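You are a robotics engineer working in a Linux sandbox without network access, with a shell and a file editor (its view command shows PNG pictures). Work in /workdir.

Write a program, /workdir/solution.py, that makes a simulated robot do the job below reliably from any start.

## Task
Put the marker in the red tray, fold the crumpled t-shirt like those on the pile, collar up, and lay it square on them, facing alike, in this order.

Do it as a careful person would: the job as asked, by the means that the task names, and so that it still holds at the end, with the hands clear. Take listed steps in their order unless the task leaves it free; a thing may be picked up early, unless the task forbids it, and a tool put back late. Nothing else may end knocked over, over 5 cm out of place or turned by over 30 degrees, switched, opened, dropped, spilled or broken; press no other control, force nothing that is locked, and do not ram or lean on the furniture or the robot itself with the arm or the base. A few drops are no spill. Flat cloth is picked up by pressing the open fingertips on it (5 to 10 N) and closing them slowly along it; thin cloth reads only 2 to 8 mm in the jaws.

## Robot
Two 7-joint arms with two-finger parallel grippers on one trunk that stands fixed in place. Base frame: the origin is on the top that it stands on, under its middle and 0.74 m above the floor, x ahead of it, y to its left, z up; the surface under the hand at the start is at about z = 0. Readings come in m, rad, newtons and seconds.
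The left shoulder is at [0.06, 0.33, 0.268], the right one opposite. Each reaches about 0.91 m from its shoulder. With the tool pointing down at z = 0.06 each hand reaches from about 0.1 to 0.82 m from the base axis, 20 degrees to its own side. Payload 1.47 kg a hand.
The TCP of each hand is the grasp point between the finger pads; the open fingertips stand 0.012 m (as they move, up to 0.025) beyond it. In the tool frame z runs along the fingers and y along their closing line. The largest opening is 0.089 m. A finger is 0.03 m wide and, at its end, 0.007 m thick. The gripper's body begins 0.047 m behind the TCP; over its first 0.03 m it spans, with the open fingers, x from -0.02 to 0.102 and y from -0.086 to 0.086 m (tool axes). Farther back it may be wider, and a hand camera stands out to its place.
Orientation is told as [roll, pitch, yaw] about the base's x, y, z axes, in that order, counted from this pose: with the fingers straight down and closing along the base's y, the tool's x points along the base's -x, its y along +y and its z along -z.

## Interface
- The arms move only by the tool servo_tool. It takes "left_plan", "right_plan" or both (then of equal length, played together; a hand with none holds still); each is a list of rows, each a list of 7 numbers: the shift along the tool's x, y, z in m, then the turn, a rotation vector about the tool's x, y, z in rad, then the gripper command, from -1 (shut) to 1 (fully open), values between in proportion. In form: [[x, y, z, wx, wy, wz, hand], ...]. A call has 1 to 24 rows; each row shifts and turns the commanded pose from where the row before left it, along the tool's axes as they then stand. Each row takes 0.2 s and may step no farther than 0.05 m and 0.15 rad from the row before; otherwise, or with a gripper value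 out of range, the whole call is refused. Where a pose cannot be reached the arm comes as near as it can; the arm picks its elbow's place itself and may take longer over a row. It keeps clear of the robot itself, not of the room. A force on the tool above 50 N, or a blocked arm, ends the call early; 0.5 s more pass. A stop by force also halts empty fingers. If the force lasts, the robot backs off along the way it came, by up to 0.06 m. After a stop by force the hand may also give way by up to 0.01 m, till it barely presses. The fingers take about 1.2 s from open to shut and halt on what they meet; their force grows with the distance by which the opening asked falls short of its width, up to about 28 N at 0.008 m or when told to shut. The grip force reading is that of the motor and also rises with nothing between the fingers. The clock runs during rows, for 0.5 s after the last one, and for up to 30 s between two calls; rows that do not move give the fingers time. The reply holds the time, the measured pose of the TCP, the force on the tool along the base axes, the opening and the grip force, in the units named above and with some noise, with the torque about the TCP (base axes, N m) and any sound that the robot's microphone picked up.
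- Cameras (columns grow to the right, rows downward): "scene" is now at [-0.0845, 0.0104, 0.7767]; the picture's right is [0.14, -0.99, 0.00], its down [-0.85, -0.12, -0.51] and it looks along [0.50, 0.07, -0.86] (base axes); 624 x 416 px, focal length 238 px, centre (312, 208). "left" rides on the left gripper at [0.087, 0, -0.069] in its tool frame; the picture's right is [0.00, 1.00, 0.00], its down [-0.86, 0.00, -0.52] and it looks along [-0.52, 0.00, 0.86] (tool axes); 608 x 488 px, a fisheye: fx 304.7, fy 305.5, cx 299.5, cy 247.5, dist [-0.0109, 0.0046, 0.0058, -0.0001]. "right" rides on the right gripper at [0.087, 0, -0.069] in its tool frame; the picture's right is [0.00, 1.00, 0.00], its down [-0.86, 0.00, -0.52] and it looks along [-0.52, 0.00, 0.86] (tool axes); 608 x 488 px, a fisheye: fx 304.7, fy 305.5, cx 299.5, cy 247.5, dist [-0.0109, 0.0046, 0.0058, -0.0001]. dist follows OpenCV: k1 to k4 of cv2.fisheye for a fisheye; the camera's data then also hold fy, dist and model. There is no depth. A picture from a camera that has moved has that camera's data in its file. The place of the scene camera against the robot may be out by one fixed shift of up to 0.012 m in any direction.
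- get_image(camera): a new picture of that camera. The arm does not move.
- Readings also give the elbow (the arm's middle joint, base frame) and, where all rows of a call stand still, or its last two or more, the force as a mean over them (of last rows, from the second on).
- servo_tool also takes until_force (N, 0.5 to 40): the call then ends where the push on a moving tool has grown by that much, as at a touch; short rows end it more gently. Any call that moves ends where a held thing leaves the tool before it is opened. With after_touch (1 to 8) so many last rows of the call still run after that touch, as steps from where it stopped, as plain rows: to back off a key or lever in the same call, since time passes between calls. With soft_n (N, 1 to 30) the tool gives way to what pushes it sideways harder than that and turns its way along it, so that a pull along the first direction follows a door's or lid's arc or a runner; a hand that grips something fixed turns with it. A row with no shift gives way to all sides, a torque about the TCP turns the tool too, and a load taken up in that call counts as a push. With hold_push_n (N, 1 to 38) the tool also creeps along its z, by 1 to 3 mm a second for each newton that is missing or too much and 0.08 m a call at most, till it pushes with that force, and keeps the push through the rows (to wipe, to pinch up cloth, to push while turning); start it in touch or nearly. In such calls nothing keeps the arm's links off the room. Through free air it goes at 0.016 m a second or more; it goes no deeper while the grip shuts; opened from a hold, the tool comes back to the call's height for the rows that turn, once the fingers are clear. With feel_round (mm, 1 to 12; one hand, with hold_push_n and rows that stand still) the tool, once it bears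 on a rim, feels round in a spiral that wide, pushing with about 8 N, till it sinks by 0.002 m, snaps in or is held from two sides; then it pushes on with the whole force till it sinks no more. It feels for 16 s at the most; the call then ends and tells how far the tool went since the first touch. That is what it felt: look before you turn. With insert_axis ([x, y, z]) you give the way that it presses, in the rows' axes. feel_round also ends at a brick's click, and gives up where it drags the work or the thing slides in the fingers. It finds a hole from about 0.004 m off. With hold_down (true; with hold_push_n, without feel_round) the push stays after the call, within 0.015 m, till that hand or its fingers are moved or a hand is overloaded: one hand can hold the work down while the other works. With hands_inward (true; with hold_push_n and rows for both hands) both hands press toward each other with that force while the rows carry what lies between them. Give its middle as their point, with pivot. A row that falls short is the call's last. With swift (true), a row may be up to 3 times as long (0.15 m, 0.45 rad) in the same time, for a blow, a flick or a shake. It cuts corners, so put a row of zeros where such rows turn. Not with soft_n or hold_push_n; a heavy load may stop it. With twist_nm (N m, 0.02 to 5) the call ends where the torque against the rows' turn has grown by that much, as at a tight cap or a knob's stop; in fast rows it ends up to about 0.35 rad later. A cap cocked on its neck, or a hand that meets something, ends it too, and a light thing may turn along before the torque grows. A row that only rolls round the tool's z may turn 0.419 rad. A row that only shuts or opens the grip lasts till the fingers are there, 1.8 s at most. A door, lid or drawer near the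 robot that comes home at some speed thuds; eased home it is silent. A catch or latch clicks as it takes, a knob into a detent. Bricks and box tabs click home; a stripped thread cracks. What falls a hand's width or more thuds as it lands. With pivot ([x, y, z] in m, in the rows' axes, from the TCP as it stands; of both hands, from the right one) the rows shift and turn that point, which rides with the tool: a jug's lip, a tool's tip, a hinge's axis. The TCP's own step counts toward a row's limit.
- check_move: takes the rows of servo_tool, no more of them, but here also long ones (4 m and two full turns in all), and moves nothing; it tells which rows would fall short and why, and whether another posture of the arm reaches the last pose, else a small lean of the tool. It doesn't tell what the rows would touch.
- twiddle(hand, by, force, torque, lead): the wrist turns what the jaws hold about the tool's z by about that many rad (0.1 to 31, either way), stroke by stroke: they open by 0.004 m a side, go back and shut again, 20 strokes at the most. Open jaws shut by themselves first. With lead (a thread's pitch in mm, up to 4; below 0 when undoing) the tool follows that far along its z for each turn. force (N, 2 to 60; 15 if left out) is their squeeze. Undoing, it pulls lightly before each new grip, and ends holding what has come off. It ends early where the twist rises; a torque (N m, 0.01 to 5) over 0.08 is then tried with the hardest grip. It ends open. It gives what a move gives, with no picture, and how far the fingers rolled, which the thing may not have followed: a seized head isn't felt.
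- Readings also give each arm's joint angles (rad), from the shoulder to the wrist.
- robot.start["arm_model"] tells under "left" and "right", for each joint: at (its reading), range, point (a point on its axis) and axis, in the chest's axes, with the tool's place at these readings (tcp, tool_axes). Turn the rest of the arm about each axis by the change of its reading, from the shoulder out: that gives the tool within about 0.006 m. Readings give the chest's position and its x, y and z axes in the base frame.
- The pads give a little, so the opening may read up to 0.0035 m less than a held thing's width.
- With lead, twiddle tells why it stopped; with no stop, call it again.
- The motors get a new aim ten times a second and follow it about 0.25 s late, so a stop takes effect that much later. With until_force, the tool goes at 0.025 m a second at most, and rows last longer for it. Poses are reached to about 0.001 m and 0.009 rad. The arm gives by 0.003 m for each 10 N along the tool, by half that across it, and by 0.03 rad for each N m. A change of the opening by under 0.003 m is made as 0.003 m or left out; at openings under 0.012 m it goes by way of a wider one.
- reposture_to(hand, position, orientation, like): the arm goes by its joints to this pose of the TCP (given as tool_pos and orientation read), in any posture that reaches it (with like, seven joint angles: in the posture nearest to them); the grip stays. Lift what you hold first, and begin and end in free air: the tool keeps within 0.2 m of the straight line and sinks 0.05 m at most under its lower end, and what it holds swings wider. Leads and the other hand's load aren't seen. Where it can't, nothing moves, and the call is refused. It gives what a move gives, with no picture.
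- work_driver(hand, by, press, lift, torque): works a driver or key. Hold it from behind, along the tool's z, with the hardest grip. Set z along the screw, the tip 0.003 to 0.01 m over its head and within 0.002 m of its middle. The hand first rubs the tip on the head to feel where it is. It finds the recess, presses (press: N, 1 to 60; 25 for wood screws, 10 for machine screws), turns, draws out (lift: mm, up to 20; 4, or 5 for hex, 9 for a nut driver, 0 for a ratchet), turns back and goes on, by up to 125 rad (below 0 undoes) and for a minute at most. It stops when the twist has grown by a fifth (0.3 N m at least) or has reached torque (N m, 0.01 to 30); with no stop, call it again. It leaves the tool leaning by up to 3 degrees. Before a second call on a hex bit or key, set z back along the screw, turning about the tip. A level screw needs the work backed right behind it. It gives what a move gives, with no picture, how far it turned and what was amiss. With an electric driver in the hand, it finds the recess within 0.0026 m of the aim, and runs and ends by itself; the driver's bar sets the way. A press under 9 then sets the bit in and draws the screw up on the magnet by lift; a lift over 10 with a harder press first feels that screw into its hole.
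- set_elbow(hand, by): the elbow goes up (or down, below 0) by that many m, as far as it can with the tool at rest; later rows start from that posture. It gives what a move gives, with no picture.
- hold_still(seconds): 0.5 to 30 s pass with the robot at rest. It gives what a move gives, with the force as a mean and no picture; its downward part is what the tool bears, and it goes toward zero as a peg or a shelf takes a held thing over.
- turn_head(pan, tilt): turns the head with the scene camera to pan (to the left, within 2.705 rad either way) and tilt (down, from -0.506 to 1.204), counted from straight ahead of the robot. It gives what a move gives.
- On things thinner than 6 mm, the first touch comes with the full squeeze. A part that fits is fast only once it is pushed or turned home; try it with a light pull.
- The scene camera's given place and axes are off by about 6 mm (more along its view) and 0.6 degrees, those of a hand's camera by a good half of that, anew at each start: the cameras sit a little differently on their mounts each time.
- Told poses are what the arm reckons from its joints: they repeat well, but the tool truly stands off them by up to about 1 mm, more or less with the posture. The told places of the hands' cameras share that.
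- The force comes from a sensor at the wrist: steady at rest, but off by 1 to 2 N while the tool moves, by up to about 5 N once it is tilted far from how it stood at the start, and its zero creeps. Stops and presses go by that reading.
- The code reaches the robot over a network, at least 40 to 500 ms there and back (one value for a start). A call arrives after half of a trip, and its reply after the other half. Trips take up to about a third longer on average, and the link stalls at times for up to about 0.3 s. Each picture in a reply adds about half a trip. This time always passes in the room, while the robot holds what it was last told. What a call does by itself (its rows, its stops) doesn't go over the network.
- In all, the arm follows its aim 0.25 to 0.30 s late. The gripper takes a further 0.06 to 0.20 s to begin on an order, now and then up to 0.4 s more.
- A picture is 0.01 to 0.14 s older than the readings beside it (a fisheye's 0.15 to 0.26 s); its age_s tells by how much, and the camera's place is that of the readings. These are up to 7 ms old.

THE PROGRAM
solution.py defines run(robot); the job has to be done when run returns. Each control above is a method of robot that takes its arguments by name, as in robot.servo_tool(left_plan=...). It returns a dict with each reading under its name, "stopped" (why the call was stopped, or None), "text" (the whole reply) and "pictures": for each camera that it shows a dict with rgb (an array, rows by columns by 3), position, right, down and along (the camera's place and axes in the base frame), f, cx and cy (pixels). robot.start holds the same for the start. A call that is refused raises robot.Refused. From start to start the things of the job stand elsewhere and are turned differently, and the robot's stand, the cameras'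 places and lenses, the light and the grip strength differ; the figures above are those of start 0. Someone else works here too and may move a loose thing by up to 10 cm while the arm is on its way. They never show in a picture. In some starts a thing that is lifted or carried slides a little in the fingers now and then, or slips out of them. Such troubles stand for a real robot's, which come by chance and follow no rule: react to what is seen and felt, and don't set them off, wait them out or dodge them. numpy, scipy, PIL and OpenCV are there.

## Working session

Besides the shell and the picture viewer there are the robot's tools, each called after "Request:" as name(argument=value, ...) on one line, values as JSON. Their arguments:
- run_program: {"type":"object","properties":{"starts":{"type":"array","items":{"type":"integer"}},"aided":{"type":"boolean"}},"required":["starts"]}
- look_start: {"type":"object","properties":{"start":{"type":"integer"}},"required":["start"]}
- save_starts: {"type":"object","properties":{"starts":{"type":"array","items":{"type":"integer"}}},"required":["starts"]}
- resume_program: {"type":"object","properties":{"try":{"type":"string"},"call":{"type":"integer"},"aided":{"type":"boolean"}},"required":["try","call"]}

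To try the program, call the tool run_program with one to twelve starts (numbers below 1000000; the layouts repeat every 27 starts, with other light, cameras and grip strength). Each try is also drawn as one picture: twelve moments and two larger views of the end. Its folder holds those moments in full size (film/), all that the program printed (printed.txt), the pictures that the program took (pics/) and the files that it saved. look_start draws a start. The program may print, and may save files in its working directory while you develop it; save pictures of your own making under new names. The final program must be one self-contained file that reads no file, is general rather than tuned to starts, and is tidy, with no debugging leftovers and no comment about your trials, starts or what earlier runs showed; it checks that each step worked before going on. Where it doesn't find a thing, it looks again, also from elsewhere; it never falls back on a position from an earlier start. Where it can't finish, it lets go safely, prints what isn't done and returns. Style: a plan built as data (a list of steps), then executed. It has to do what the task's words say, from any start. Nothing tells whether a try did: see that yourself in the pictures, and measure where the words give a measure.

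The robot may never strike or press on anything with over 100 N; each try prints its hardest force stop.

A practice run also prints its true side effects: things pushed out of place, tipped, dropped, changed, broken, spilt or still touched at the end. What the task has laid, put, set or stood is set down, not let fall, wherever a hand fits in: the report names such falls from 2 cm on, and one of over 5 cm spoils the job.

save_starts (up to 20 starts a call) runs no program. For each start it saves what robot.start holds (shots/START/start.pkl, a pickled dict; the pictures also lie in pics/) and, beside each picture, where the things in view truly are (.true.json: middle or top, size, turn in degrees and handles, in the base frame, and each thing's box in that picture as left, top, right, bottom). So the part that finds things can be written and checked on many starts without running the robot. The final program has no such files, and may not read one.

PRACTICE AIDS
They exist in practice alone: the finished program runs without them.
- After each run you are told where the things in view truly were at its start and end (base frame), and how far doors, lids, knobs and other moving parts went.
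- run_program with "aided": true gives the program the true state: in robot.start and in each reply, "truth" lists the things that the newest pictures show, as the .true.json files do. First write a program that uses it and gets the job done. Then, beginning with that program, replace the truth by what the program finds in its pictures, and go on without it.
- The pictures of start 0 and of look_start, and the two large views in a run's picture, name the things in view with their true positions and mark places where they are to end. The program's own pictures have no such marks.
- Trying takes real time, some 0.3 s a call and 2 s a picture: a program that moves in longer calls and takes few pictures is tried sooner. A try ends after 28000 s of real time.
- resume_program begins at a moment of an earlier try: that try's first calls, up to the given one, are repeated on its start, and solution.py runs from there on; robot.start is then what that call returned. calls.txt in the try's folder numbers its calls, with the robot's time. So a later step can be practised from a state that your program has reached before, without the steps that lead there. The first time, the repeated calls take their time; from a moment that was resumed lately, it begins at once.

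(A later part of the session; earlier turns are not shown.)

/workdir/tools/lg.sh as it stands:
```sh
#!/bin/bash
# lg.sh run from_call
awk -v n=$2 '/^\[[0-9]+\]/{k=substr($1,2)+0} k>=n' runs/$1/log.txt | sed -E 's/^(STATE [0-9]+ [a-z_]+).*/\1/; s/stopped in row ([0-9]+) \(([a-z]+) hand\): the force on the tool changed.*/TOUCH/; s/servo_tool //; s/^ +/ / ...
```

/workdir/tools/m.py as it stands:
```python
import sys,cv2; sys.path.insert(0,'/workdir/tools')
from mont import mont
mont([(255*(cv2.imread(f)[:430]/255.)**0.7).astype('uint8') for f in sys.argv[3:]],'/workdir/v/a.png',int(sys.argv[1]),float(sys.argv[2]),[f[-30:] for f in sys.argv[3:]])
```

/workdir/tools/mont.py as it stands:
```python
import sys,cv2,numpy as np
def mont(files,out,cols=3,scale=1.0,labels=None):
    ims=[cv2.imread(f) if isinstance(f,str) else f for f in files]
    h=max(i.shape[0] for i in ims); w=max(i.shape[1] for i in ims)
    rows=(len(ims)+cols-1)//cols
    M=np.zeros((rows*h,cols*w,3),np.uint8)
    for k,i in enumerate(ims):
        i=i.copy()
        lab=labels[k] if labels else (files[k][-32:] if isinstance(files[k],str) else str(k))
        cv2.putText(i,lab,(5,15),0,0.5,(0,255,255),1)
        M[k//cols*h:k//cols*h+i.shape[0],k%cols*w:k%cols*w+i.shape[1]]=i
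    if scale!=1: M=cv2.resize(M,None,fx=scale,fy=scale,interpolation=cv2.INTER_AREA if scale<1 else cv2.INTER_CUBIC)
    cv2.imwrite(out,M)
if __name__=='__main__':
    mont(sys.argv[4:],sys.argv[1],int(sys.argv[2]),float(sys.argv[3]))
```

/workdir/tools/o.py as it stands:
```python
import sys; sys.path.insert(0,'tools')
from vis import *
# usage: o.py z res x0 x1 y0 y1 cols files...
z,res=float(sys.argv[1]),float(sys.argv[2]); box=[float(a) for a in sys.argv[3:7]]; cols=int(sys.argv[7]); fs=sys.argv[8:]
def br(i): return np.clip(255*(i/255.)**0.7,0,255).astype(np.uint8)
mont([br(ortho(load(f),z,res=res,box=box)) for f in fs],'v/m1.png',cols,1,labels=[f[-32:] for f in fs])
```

View /workdir/v/m1.png

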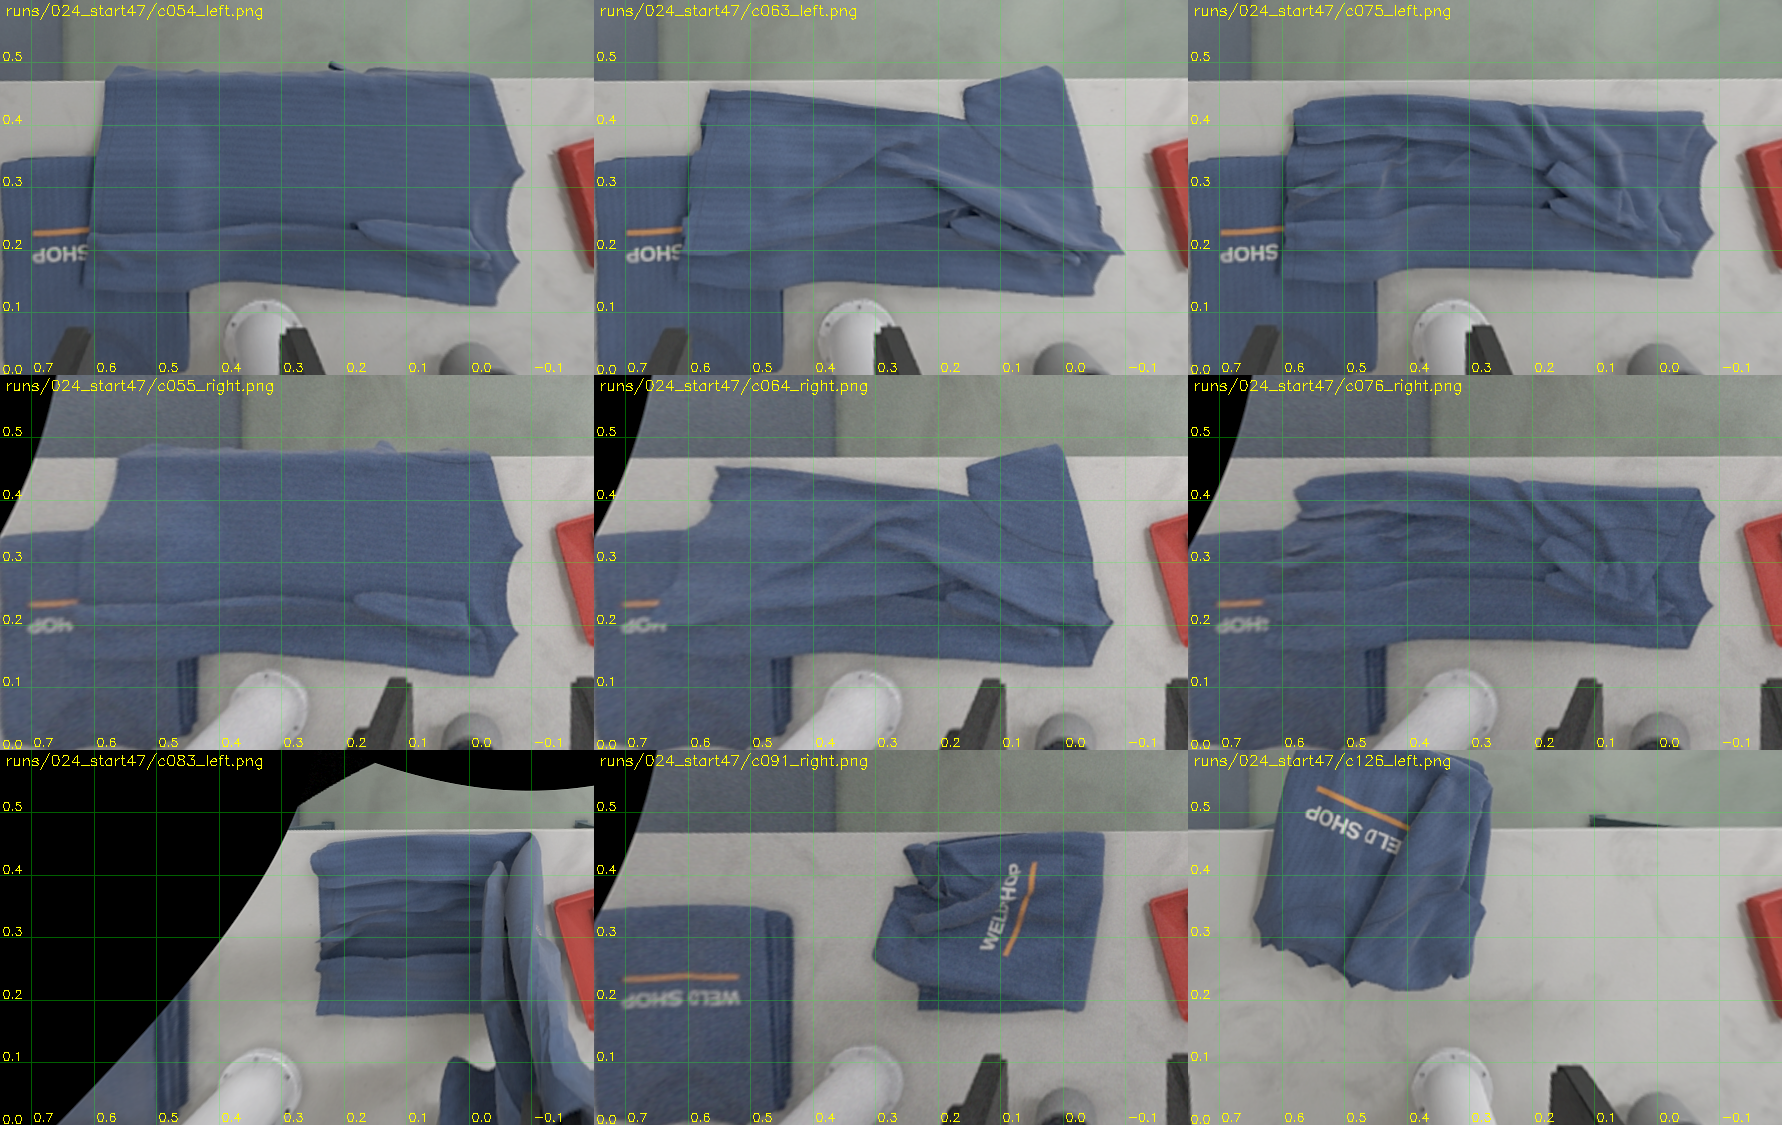

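```bash
cd /workdir && R=runs/024_start47; tools/lg.sh 024_start47 77 | awk '/STATE 115/{exit} {print}' | grep -v 'PRINT ends'| sed -E "s/'corners': \[\[[^']*\]\],//" | cut -c1-170; python3 tools/m.py 3 0.85 $R/c070_scene.png $R/c082_scene.png $R/c084_right.png $R/c086_scene.png $R/c090_left.png $R/c091_right.png
```

```text
[77] rows=16 t=182.2 real=1321 
 l [0.3897,-0.0519,0.0588] [-0.0,-0.0,178.0] F [0.2,-0.1,0.6] w 0.0406 E 0.1722
 r [0.1968,-0.0361,0.0584] [0.0,-0.0,178.0] F [0.5,0.0,0.0] w 0.0406 E 0.0479
[78] rows=3 t=184.7 real=1333 TOUCH
 l [0.3897,-0.0522,0.0287] [0.0,-0.0,178.0] F [0.0,-0.3,0.6] w 0.0499 E 0.1809
[79] rows=2 t=187.3 real=1355 TOUCH
 r [0.1974,-0.0361,0.0288] [0.0,0.0,178.0] F [0.6,-0.2,3.1] w 0.0397 E 0.076
[80] rows=2 t=193.8 real=1431 
 l [0.3909,-0.0521,0.0293] [-0.0,-0.0,178.0] F [-0.2,0.9,4.4] w 0.0045 E 0.181
 r [0.1972,-0.0357,0.029] [-0.0,-0.0,178.0] F [0.1,0.9,4.3] w 0.0029 E 0.076
[81] rows=16 t=198.6 real=1479 
 l [0.4108,-0.0772,0.3235] [10.0,-12.0,180.0] F [-0.7,-0.5,-0.4] w 0.0019 E 0.153
 r [0.215,-0.0721,0.3234] [5.0,-16.0,-180.0] F [0.3,0.1,-0.4] w 0.0026 E -0.002
STATE 81 fold_in_half
[82] pic c082_scene 0.101
 TRUTH {'top_z': 0.317,'own_corners': [[0.26,0.226,0.011],[0.38,0.221,0.011],[0.441,-0.064,0.084
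[83] pic c083_left 0.227
 TRUTH {'top_z': 0.317,'own_corners': [[0.26,0.226,0.011],[0.38,0.221,0.011],[0.438,-0.053,0.083
[84] pic c084_right 0.185
 TRUTH {'top_z': 0.317,'own_corners': [[0.26,0.226,0.011],[0.38,0.221,0.011],[0.441,-0.06,0.083]
PRINT hem [0.3118 0.2331] 94.71607622874846 0.8953488372093024
[85] rows=15 t=204.3 real=1542 
 l [0.4126,0.2403,0.059] [15.0,-5.0,-176.0] F [-0.5,-0.6,-0.2] w 0.0019 E 0.116
 r [0.213,0.2186,0.057] [-16.0,1.0,-175.0] F [0.6,0.0,0.0] w 0.0026 E 0.152
[86] pic c086_scene 0.104
 TRUTH {'top_z': 0.079,'own_corners': [[0.258,0.23,0.011],[0.378,0.225,0.007],[0.438,0.048,0.01
PRINT ease 0.5620423266849432
[87] rows=1 t=206.7 real=1569 
 l [0.4091,0.2405,0.0589] [15.0,-5.0,-176.0] F [-0.1,-0.7,0.2] w 0.0019 E 0.114
 r [0.2165,0.2187,0.0576] [-16.0,1.0,-175.0] F [0.2,0.1,-0.1] w 0.0026 E 0.153
PRINT ease 0.16656477586508242
[88] rows=1 t=208.6 real=1587 
 l [0.409,0.2409,0.0589] [15.0,-5.0,-176.0] F [-0.2,-0.5,0.2] w 0.0506 E 0.1131
 r [0.2165,0.2188,0.0576] [-16.0,1.0,-175.0] F [0.2,0.4,-0.1] w 0.0499 E 0.153
[89] rows=16 t=212.7 real=1639 
 l [0.3981,0.4406,0.4443] [0.0,2.0,-180.0] F [-0.4,-0.4,0.0] w 0.0506 E -0.001
 r [0.3801,-0.0306,0.4427] [0.0,3.0,-180.0] F [0.5,0.1,-0.2] w 0.0499 E 0.074
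STATE 89 measure_packet
[90] pic c090_left 0.224
 TRUTH {'top_z': 0.062,'own_corners': [[0.258,0.23,0.008],[0.378,0.226,0.007],[0.439,0.047,0.016],
[91] pic c091_right 0.192
PRINT packet [0.3234 0.1254] -86.1790974814626 0.36740000000000006 0.27925
PRINT print [0.3482 0.0631] -107.73102294406152 0.15073166357431197 [-0.0517 -0.0425]
STATE 91 fetch_pile
[92] rows=4 t=215.7 real=1646 
 l [0.317,0.5885,0.4446] [0.0,4.0,-180.0] F [-0.5,-0.2,-0.2] w 0.089 E -0.0231
[93] pic c093_left 0.224
PRINT pile [0.1833 0.5907] 1.5622248649597168 0.34657822213297584 0.2805502279723559
[94] rows=15 t=221.0 real=1654 
 l [-0.0325,0.594,0.0646] [11.0,3.0,-178.0] F [-0.4,-0.6,0.2] w 0.089 E -0.1909
[95] rows=3 t=223.7 real=1656 
 l [-0.0327,0.5959,0.0205] [11.0,3.0,-178.0] F [0.5,1.1,4.6] w 0.0896 E -0.1988
[96] rows=17 t=228.8 real=1663 
 l [0.196,0.5888,0.0189] [0.0,0.0,-179.0] F [-0.7,-0.1,-0.4] w 0.0883 E -0.1691
[97] rows=5 t=230.6 real=1666 
 l [0.1709,0.5885,0.1649] [0.0,0.0,-178.0] F [-0.2,-0.4,-0.2] w 0.089 E -0.197
[98] rows=16 t=234.7 real=1670 
 l [0.3834,0.77,0.0648] [-0.0,0.0,92.0] F [-0.2,-0.1,-0.3] w 0.089 E -0.006
[99] rows=3 t=237.4 real=1672 
 l [0.384,0.7699,0.0188] [-0.0,0.0,92.0] F [-0.1,-0.2,0.1] w 0.089 E -0.0018
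[100] rows=11 t=240.4 real=1676 
 l [0.384,0.626,0.0191] [-0.0,-0.0,92.0] F [0.0,0.2,-0.3] w 0.089 E -0.0271
[101] rows=5 t=242.5 real=1678 
 l [0.3833,0.6511,0.1651] [-0.0,-0.0,92.0] F [0.0,0.0,-0.1] w 0.089 E -0.036
[102] rows=12 t=245.8 real=1682 
 l [0.4028,0.4705,0.4453] [0.0,4.0,-180.0] F [0.0,-0.7,-0.1] w 0.089 E -0.0058
[103] pic c103_left 0.202
PRINT pile [0.431 0.447] -10.527786254882812 0.35058800797457945 0.2818468395659411
STATE 103 lift_packet
[104] rows=16 t=250.6 real=1691 
 l [0.4343,-0.0408,0.0646] [-0.0,-0.0,-176.0] F [0.0,-0.4,0.7] w 0.0397 E 0.1562
 r [0.2266,-0.0533,0.0635] [0.0,-0.0,-176.0] F [0.3,0.5,0.0] w 0.0406 E 0.0471
[105] rows=3 t=253.2 real=1722 TOUCH
 l [0.4353,-0.0415,0.0344] [0.0,0.0,-176.0] F [-0.1,-0.5,2.4] w 0.04 E 0.1651
[106] rows=3 t=255.8 real=1754 TOUCH
 r [0.2264,-0.0533,0.0305] [0.0,-0.0,-176.0] F [0.6,-0.3,2.8] w 0.0406 E 0.078
[107] rows=2 t=258.1 real=1798 
 l [0.4364,-0.0411,0.0353] [0.0,0.0,-176.0] F [-0.8,1.3,6.8] w 0.009 E 0.165
 r [0.2264,-0.0538,0.0297] [0.0,0.0,-176.0] F [0.2,0.3,0.5] w 0.0 E 0.0789
PRINT missed {'right': (array([ 0.2262,-0.0392]),183.8209025185374,93.8209025185374)}
[108] rows=1 t=259.7 real=1834 
 r [0.2264,-0.0539,0.0298] [0.0,0.0,-176.0] F [0.4,-0.1,0.4] w 0.04 E 0.0789
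[109] rows=2 t=261.0 real=1863 
 r [0.2263,-0.0531,0.0843] [-0.0,0.0,-176.0] F [0.1,0.4,-0.1] w 0.04 E 0.0289
[110] rows=3 t=262.5 real=1895 
 r [0.226,-0.0397,0.064] [0.0,-0.0,-176.0] F [0.1,0.1,0.3] w 0.04 E 0.0541
[111] rows=3 t=265.0 real=1945 TOUCH
 r [0.2268,-0.039,0.0332] [-0.0,0.0,-176.0] F [0.5,-0.4,3.1] w 0.04 E 0.083
[112] rows=2 t=266.9 real=1980 
 r [0.2273,-0.0386,0.0331] [-0.0,0.0,-176.0] F [0.9,-0.3,4.9] w 0.0038 E 0.084
[113] pic c113_scene 0.12
 TRUTH {'top_z': 0.054,'own_corners': [[0.255,0.222,0.008],[0.377,0.221,0.008],[0.441,0.039,0.0
[114] rows=14 t=271.8 real=2086 
 l [0.4201,0.1876,0.4335] [6.0,-6.0,-157.0] F [-0.5,-0.7,-0.9] w 0.0083 E 0.052
 r [0.2169,0.1109,0.4329] [-8.0,3.0,-156.0] F [0.4,0.4,-0.8] w 0.0035 E 0.057
[115] pic c115_scene 0.097
 TRUTH {'top_z': 0.43,'own_corners': [[0.196,0.103,0.103],[0.364,0.166,0.118],[0.414,0.189,0.306],
```

View /workdir/v/a.png

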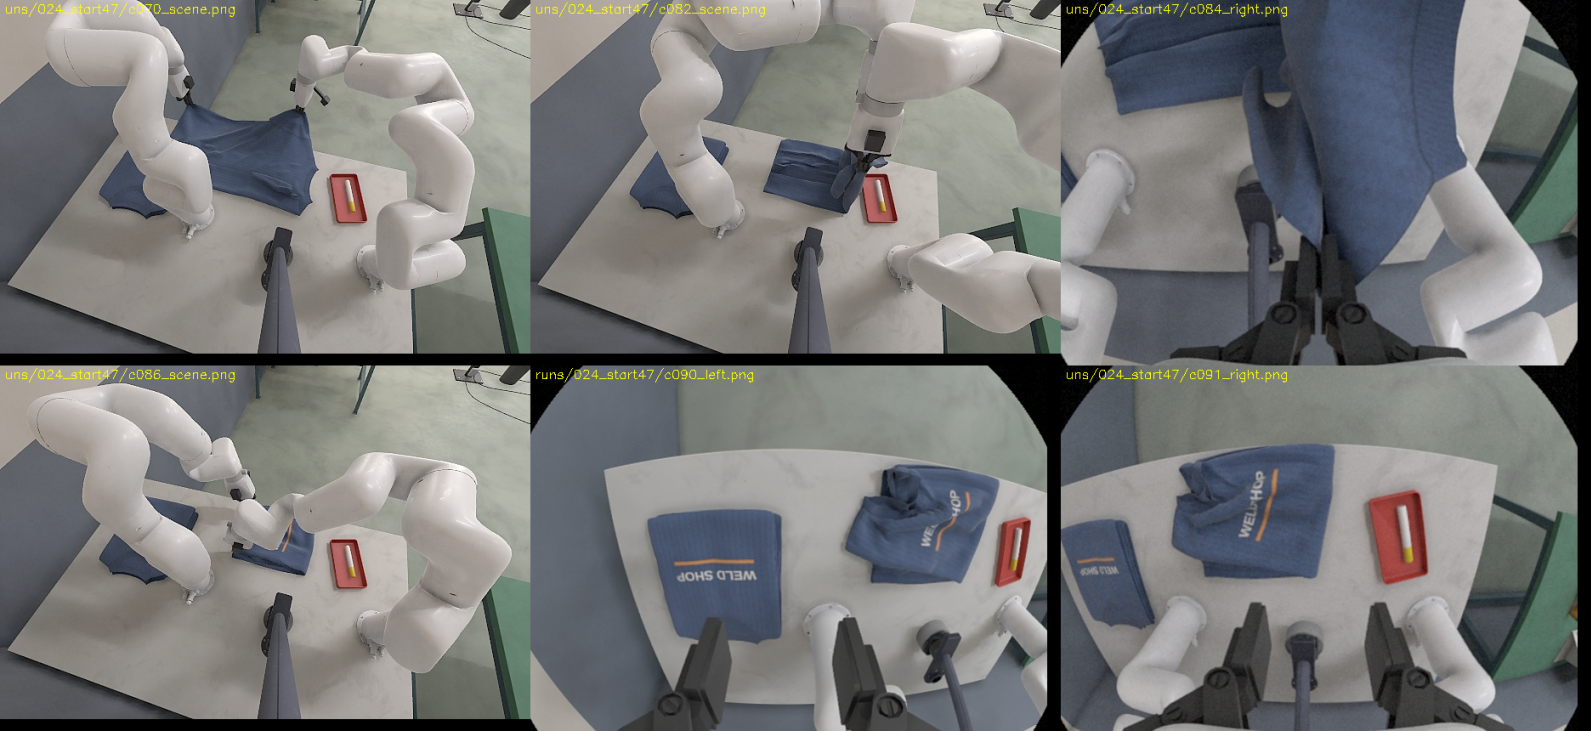

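```bash
cd /workdir && R=runs/024_start34; python3 tools/o.py 0.006 0.0016 0.05 0.65 -0.15 0.75 3 $R/c053_left.png $R/c062_left.png $R/c063_right.png $R/c070_left.png $R/c078_right.png $R/c086_left.png; cp v/m1.png v/p0.png;  python3 tools/o.py 0.055 0.0008 0.17 0.63 0.29 0.70 1 $R/c104_left.png; cp v/m1.png v/p1.png; python3 tools/o.py 0.039 0.0008 0.17 0.63 0.29 0.70 1 $R/c086_left.png; cp v/m1.png v/p2.png; python3 tools/o.py 0.018 0.0008 0.08 0.54 -0.07 0.34 1 $R/c078_right.png;  python3 -c "
import cv2,numpy as np
a=cv2.imread('v/p0.png'); b=np.hstack([cv2.imread('v/%s.png'%n) for n in ('m1','p2','p1')]); w=max(a.shape[1],b.shape[1]); P=lambda i:np.pad(i,((0,0),(0,w-i.shape[1]),(0,0)))
cv2.imwrite('v/a.png',np.vstack([P(a),P(b)]))"; tools/lg.sh 024_start34 64 | grep -v -e 'PRINT ends' -e ' pic '| sed -E "s/'corners': \[\[[^']*\]\],//" | awk '/^\[7[0-9]\]|^\[8[0-5]\]|STATE 7[68]/{s=1} /^\[8[7-9]\]/{s=0} /STATE 104/{exit} !s' | cut -c1-170
```

```text
[64] rows=15 t=139.3 real=1101 
 l [0.3758,-0.0149,0.0595] [0.0,0.0,174.0] F [0.2,0.1,0.4] w 0.0412 E 0.1521
 r [0.1654,0.0136,0.0598] [0.0,-0.0,174.0] F [0.0,-0.1,0.0] w 0.0412 E 0.0671
[65] rows=3 t=141.8 real=1113 TOUCH
 l [0.3759,-0.0154,0.0285] [-0.0,0.0,174.0] F [0.3,0.3,2.8] w 0.0396 E 0.164
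[66] rows=3 t=144.2 real=1132 TOUCH
 r [0.1655,0.0143,0.0289] [-0.0,-0.0,174.0] F [-0.1,0.3,3.0] w 0.0396 E 0.094
[67] rows=2 t=150.5 real=1195 
 l [0.3763,-0.0149,0.0294] [-0.0,1.0,174.0] F [-0.3,0.7,4.5] w 0.0037 E 0.1629
 r [0.1657,0.0152,0.0292] [-0.0,-0.0,174.0] F [0.3,1.5,4.5] w 0.0032 E 0.094
[68] rows=17 t=155.5 real=1243 
 l [0.4315,-0.0418,0.3244] [8.0,-8.0,179.0] F [0.0,-0.2,0.0] w 0.0032 E 0.1409
 r [0.2161,-0.0353,0.3241] [2.0,-8.0,180.0] F [0.1,0.0,-0.3] w 0.0028 E -0.0051
STATE 68 fold_in_half
 TRUTH {'top_z': 0.326,'own_corners': [[0.239,0.263,0.008],[0.328,0.249,0.012],[0.385,-0.035,0.13
 TRUTH {'top_z': 0.326,'own_corners': [[0.239,0.263,0.008],[0.328,0.249,0.012],[0.385,-0.034,0.13
 TRUTH {'top_z': 0.326,'own_corners': [[0.239,0.263,0.008],[0.328,0.249,0.012],[0.385,-0.034,0.13
PRINT hem [0.3035 0.2635] 90.56570643417554 1.0
[87] rows=16 t=192.4 real=1394 
 l [0.4112,-0.0272,0.064] [-0.0,-0.0,-179.0] F [0.0,0.0,0.5] w 0.04 E 0.2159
 r [0.2027,-0.0312,0.0642] [0.0,0.0,-179.0] F [-0.1,0.0,0.2] w 0.0412 E 0.0469
[88] rows=3 t=194.9 real=1417 TOUCH
 l [0.4125,-0.0273,0.0328] [-0.0,-0.0,-179.0] F [-0.6,0.5,3.3] w 0.04 E 0.232
[89] rows=3 t=197.3 real=1442 TOUCH
 r [0.2029,-0.0308,0.0325] [-0.0,0.0,-179.0] F [0.4,-0.3,3.1] w 0.0391 E 0.0769
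[90] rows=2 t=199.7 real=1474 
 l [0.4119,-0.0273,0.0335] [0.0,0.0,-179.0] F [-0.3,-0.7,4.6] w 0.0076 E 0.2311
 r [0.2042,-0.0283,0.034] [-0.0,0.0,-179.0] F [0.5,1.0,8.1] w 0.0064 E 0.0769
 TRUTH {'top_z': 0.043,'own_corners': [[0.243,0.259,0.007],[0.333,0.243,0.01],[0.422,0.13,0.011],
[92] rows=14 t=203.6 real=1535 
 l [0.4035,0.2039,0.4342] [6.0,-6.0,-159.0] F [0.3,0.3,-0.6] w 0.0071 E 0.014
 r [0.2063,0.1224,0.4318] [-7.0,2.0,-159.0] F [0.3,0.2,-0.9] w 0.0053 E 0.062
 TRUTH {'top_z': 0.43,'own_corners': [[0.262,0.127,0.099],[0.335,0.166,0.111],[0.367,0.184,0.165]
STATE 93 lay_packet
[94] rows=16 t=207.9 real=1590 
 l [0.1838,0.5803,0.4349] [3.0,-14.0,-88.0] F [-0.6,0.1,-0.3] w 0.0069 E 0.004
 r [0.1933,0.3517,0.4285] [6.0,30.0,-86.0] F [0.6,0.5,-1.5] w 0.0048 E 0.136
 TRUTH {'top_z': 0.437,'own_corners': [[0.237,0.418,0.109],[0.202,0.481,0.118],[0.19,0.521,0.169]
[96] rows=17 t=213.2 real=1672 
 l [0.3769,0.5818,0.2262] [0.0,0.0,-88.0] F [0.1,-0.8,-0.1] w 0.0069 E 0.0548
 r [0.3815,0.3601,0.2184] [11.0,20.0,-86.0] F [0.4,0.6,-0.8] w 0.0048 E 0.2049
 TRUTH {'top_z': 0.221,'own_corners': [[0.237,0.418,0.041],[0.214,0.491,0.051],[0.248,0.53,0.049],[0
[98] rows=12 t=216.7 real=1728 
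 l [0.5519,0.5886,0.0904] [0.0,0.0,-88.0] F [-0.3,-1.3,0.5] w 0.0069 E 0.2041
 r [0.5491,0.3603,0.0779] [35.0,36.0,-76.0] F [-1.4,1.6,1.6] w 0.0048 E 0.257
 TRUTH {'top_z': 0.09,'own_corners': [[0.28,0.409,0.047],[0.272,0.49,0.05],[0.315,0.526,0.048],[0.
PRINT ease 1.4699295227472844
[100] rows=1 t=218.8 real=1767 
 l [0.553,0.5802,0.0891] [0.0,0.0,-88.0] F [-0.4,0.4,0.1] w 0.0069 E 0.204
 r [0.5501,0.3652,0.075] [40.0,40.0,-72.0] F [0.0,-1.4,1.5] w 0.0048 E 0.251
PRINT ease -0.9069756881226673
[101] rows=1 t=220.6 real=1799 
 l [0.553,0.5802,0.0893] [0.0,0.0,-88.0] F [-0.3,0.2,0.2] w 0.0497 E 0.204
 r [0.551,0.3653,0.0752] [40.0,40.0,-73.0] F [1.6,0.5,1.1] w 0.0499 E 0.251
[102] rows=21 t=225.7 real=1829 
 l [0.398,0.4405,0.4436] [0.0,2.0,-180.0] F [0.2,0.4,0.4] w 0.0497 E 0.0169
 r [0.38,-0.0272,0.4435] [1.0,3.0,180.0] F [0.1,0.3,0.2] w 0.0492 E 0.0741
STATE 102 check_stack
[103] rows=1 t=227.2 real=1830 
 l [0.4169,0.4793,0.4445] [0.0,4.0,180.0] F [0.0,0.0,0.4] w 0.0888 E 0.0359
 TRUTH {'top_z': 0.076,'own_corners': [[0.29,0.401,0.047],[0.274,0.49,0.051],[0.316,0.526,0.048],
PRINT pile [0.4072 0.4873] 6.753573894500732 0.34502523631807136 0.3088158761118782
PRINT laid [0.0062 0.0071] 5.765942537730723 stack [0.0086 0.0082] 0.0017854471055175347 0.0334917758501857
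```

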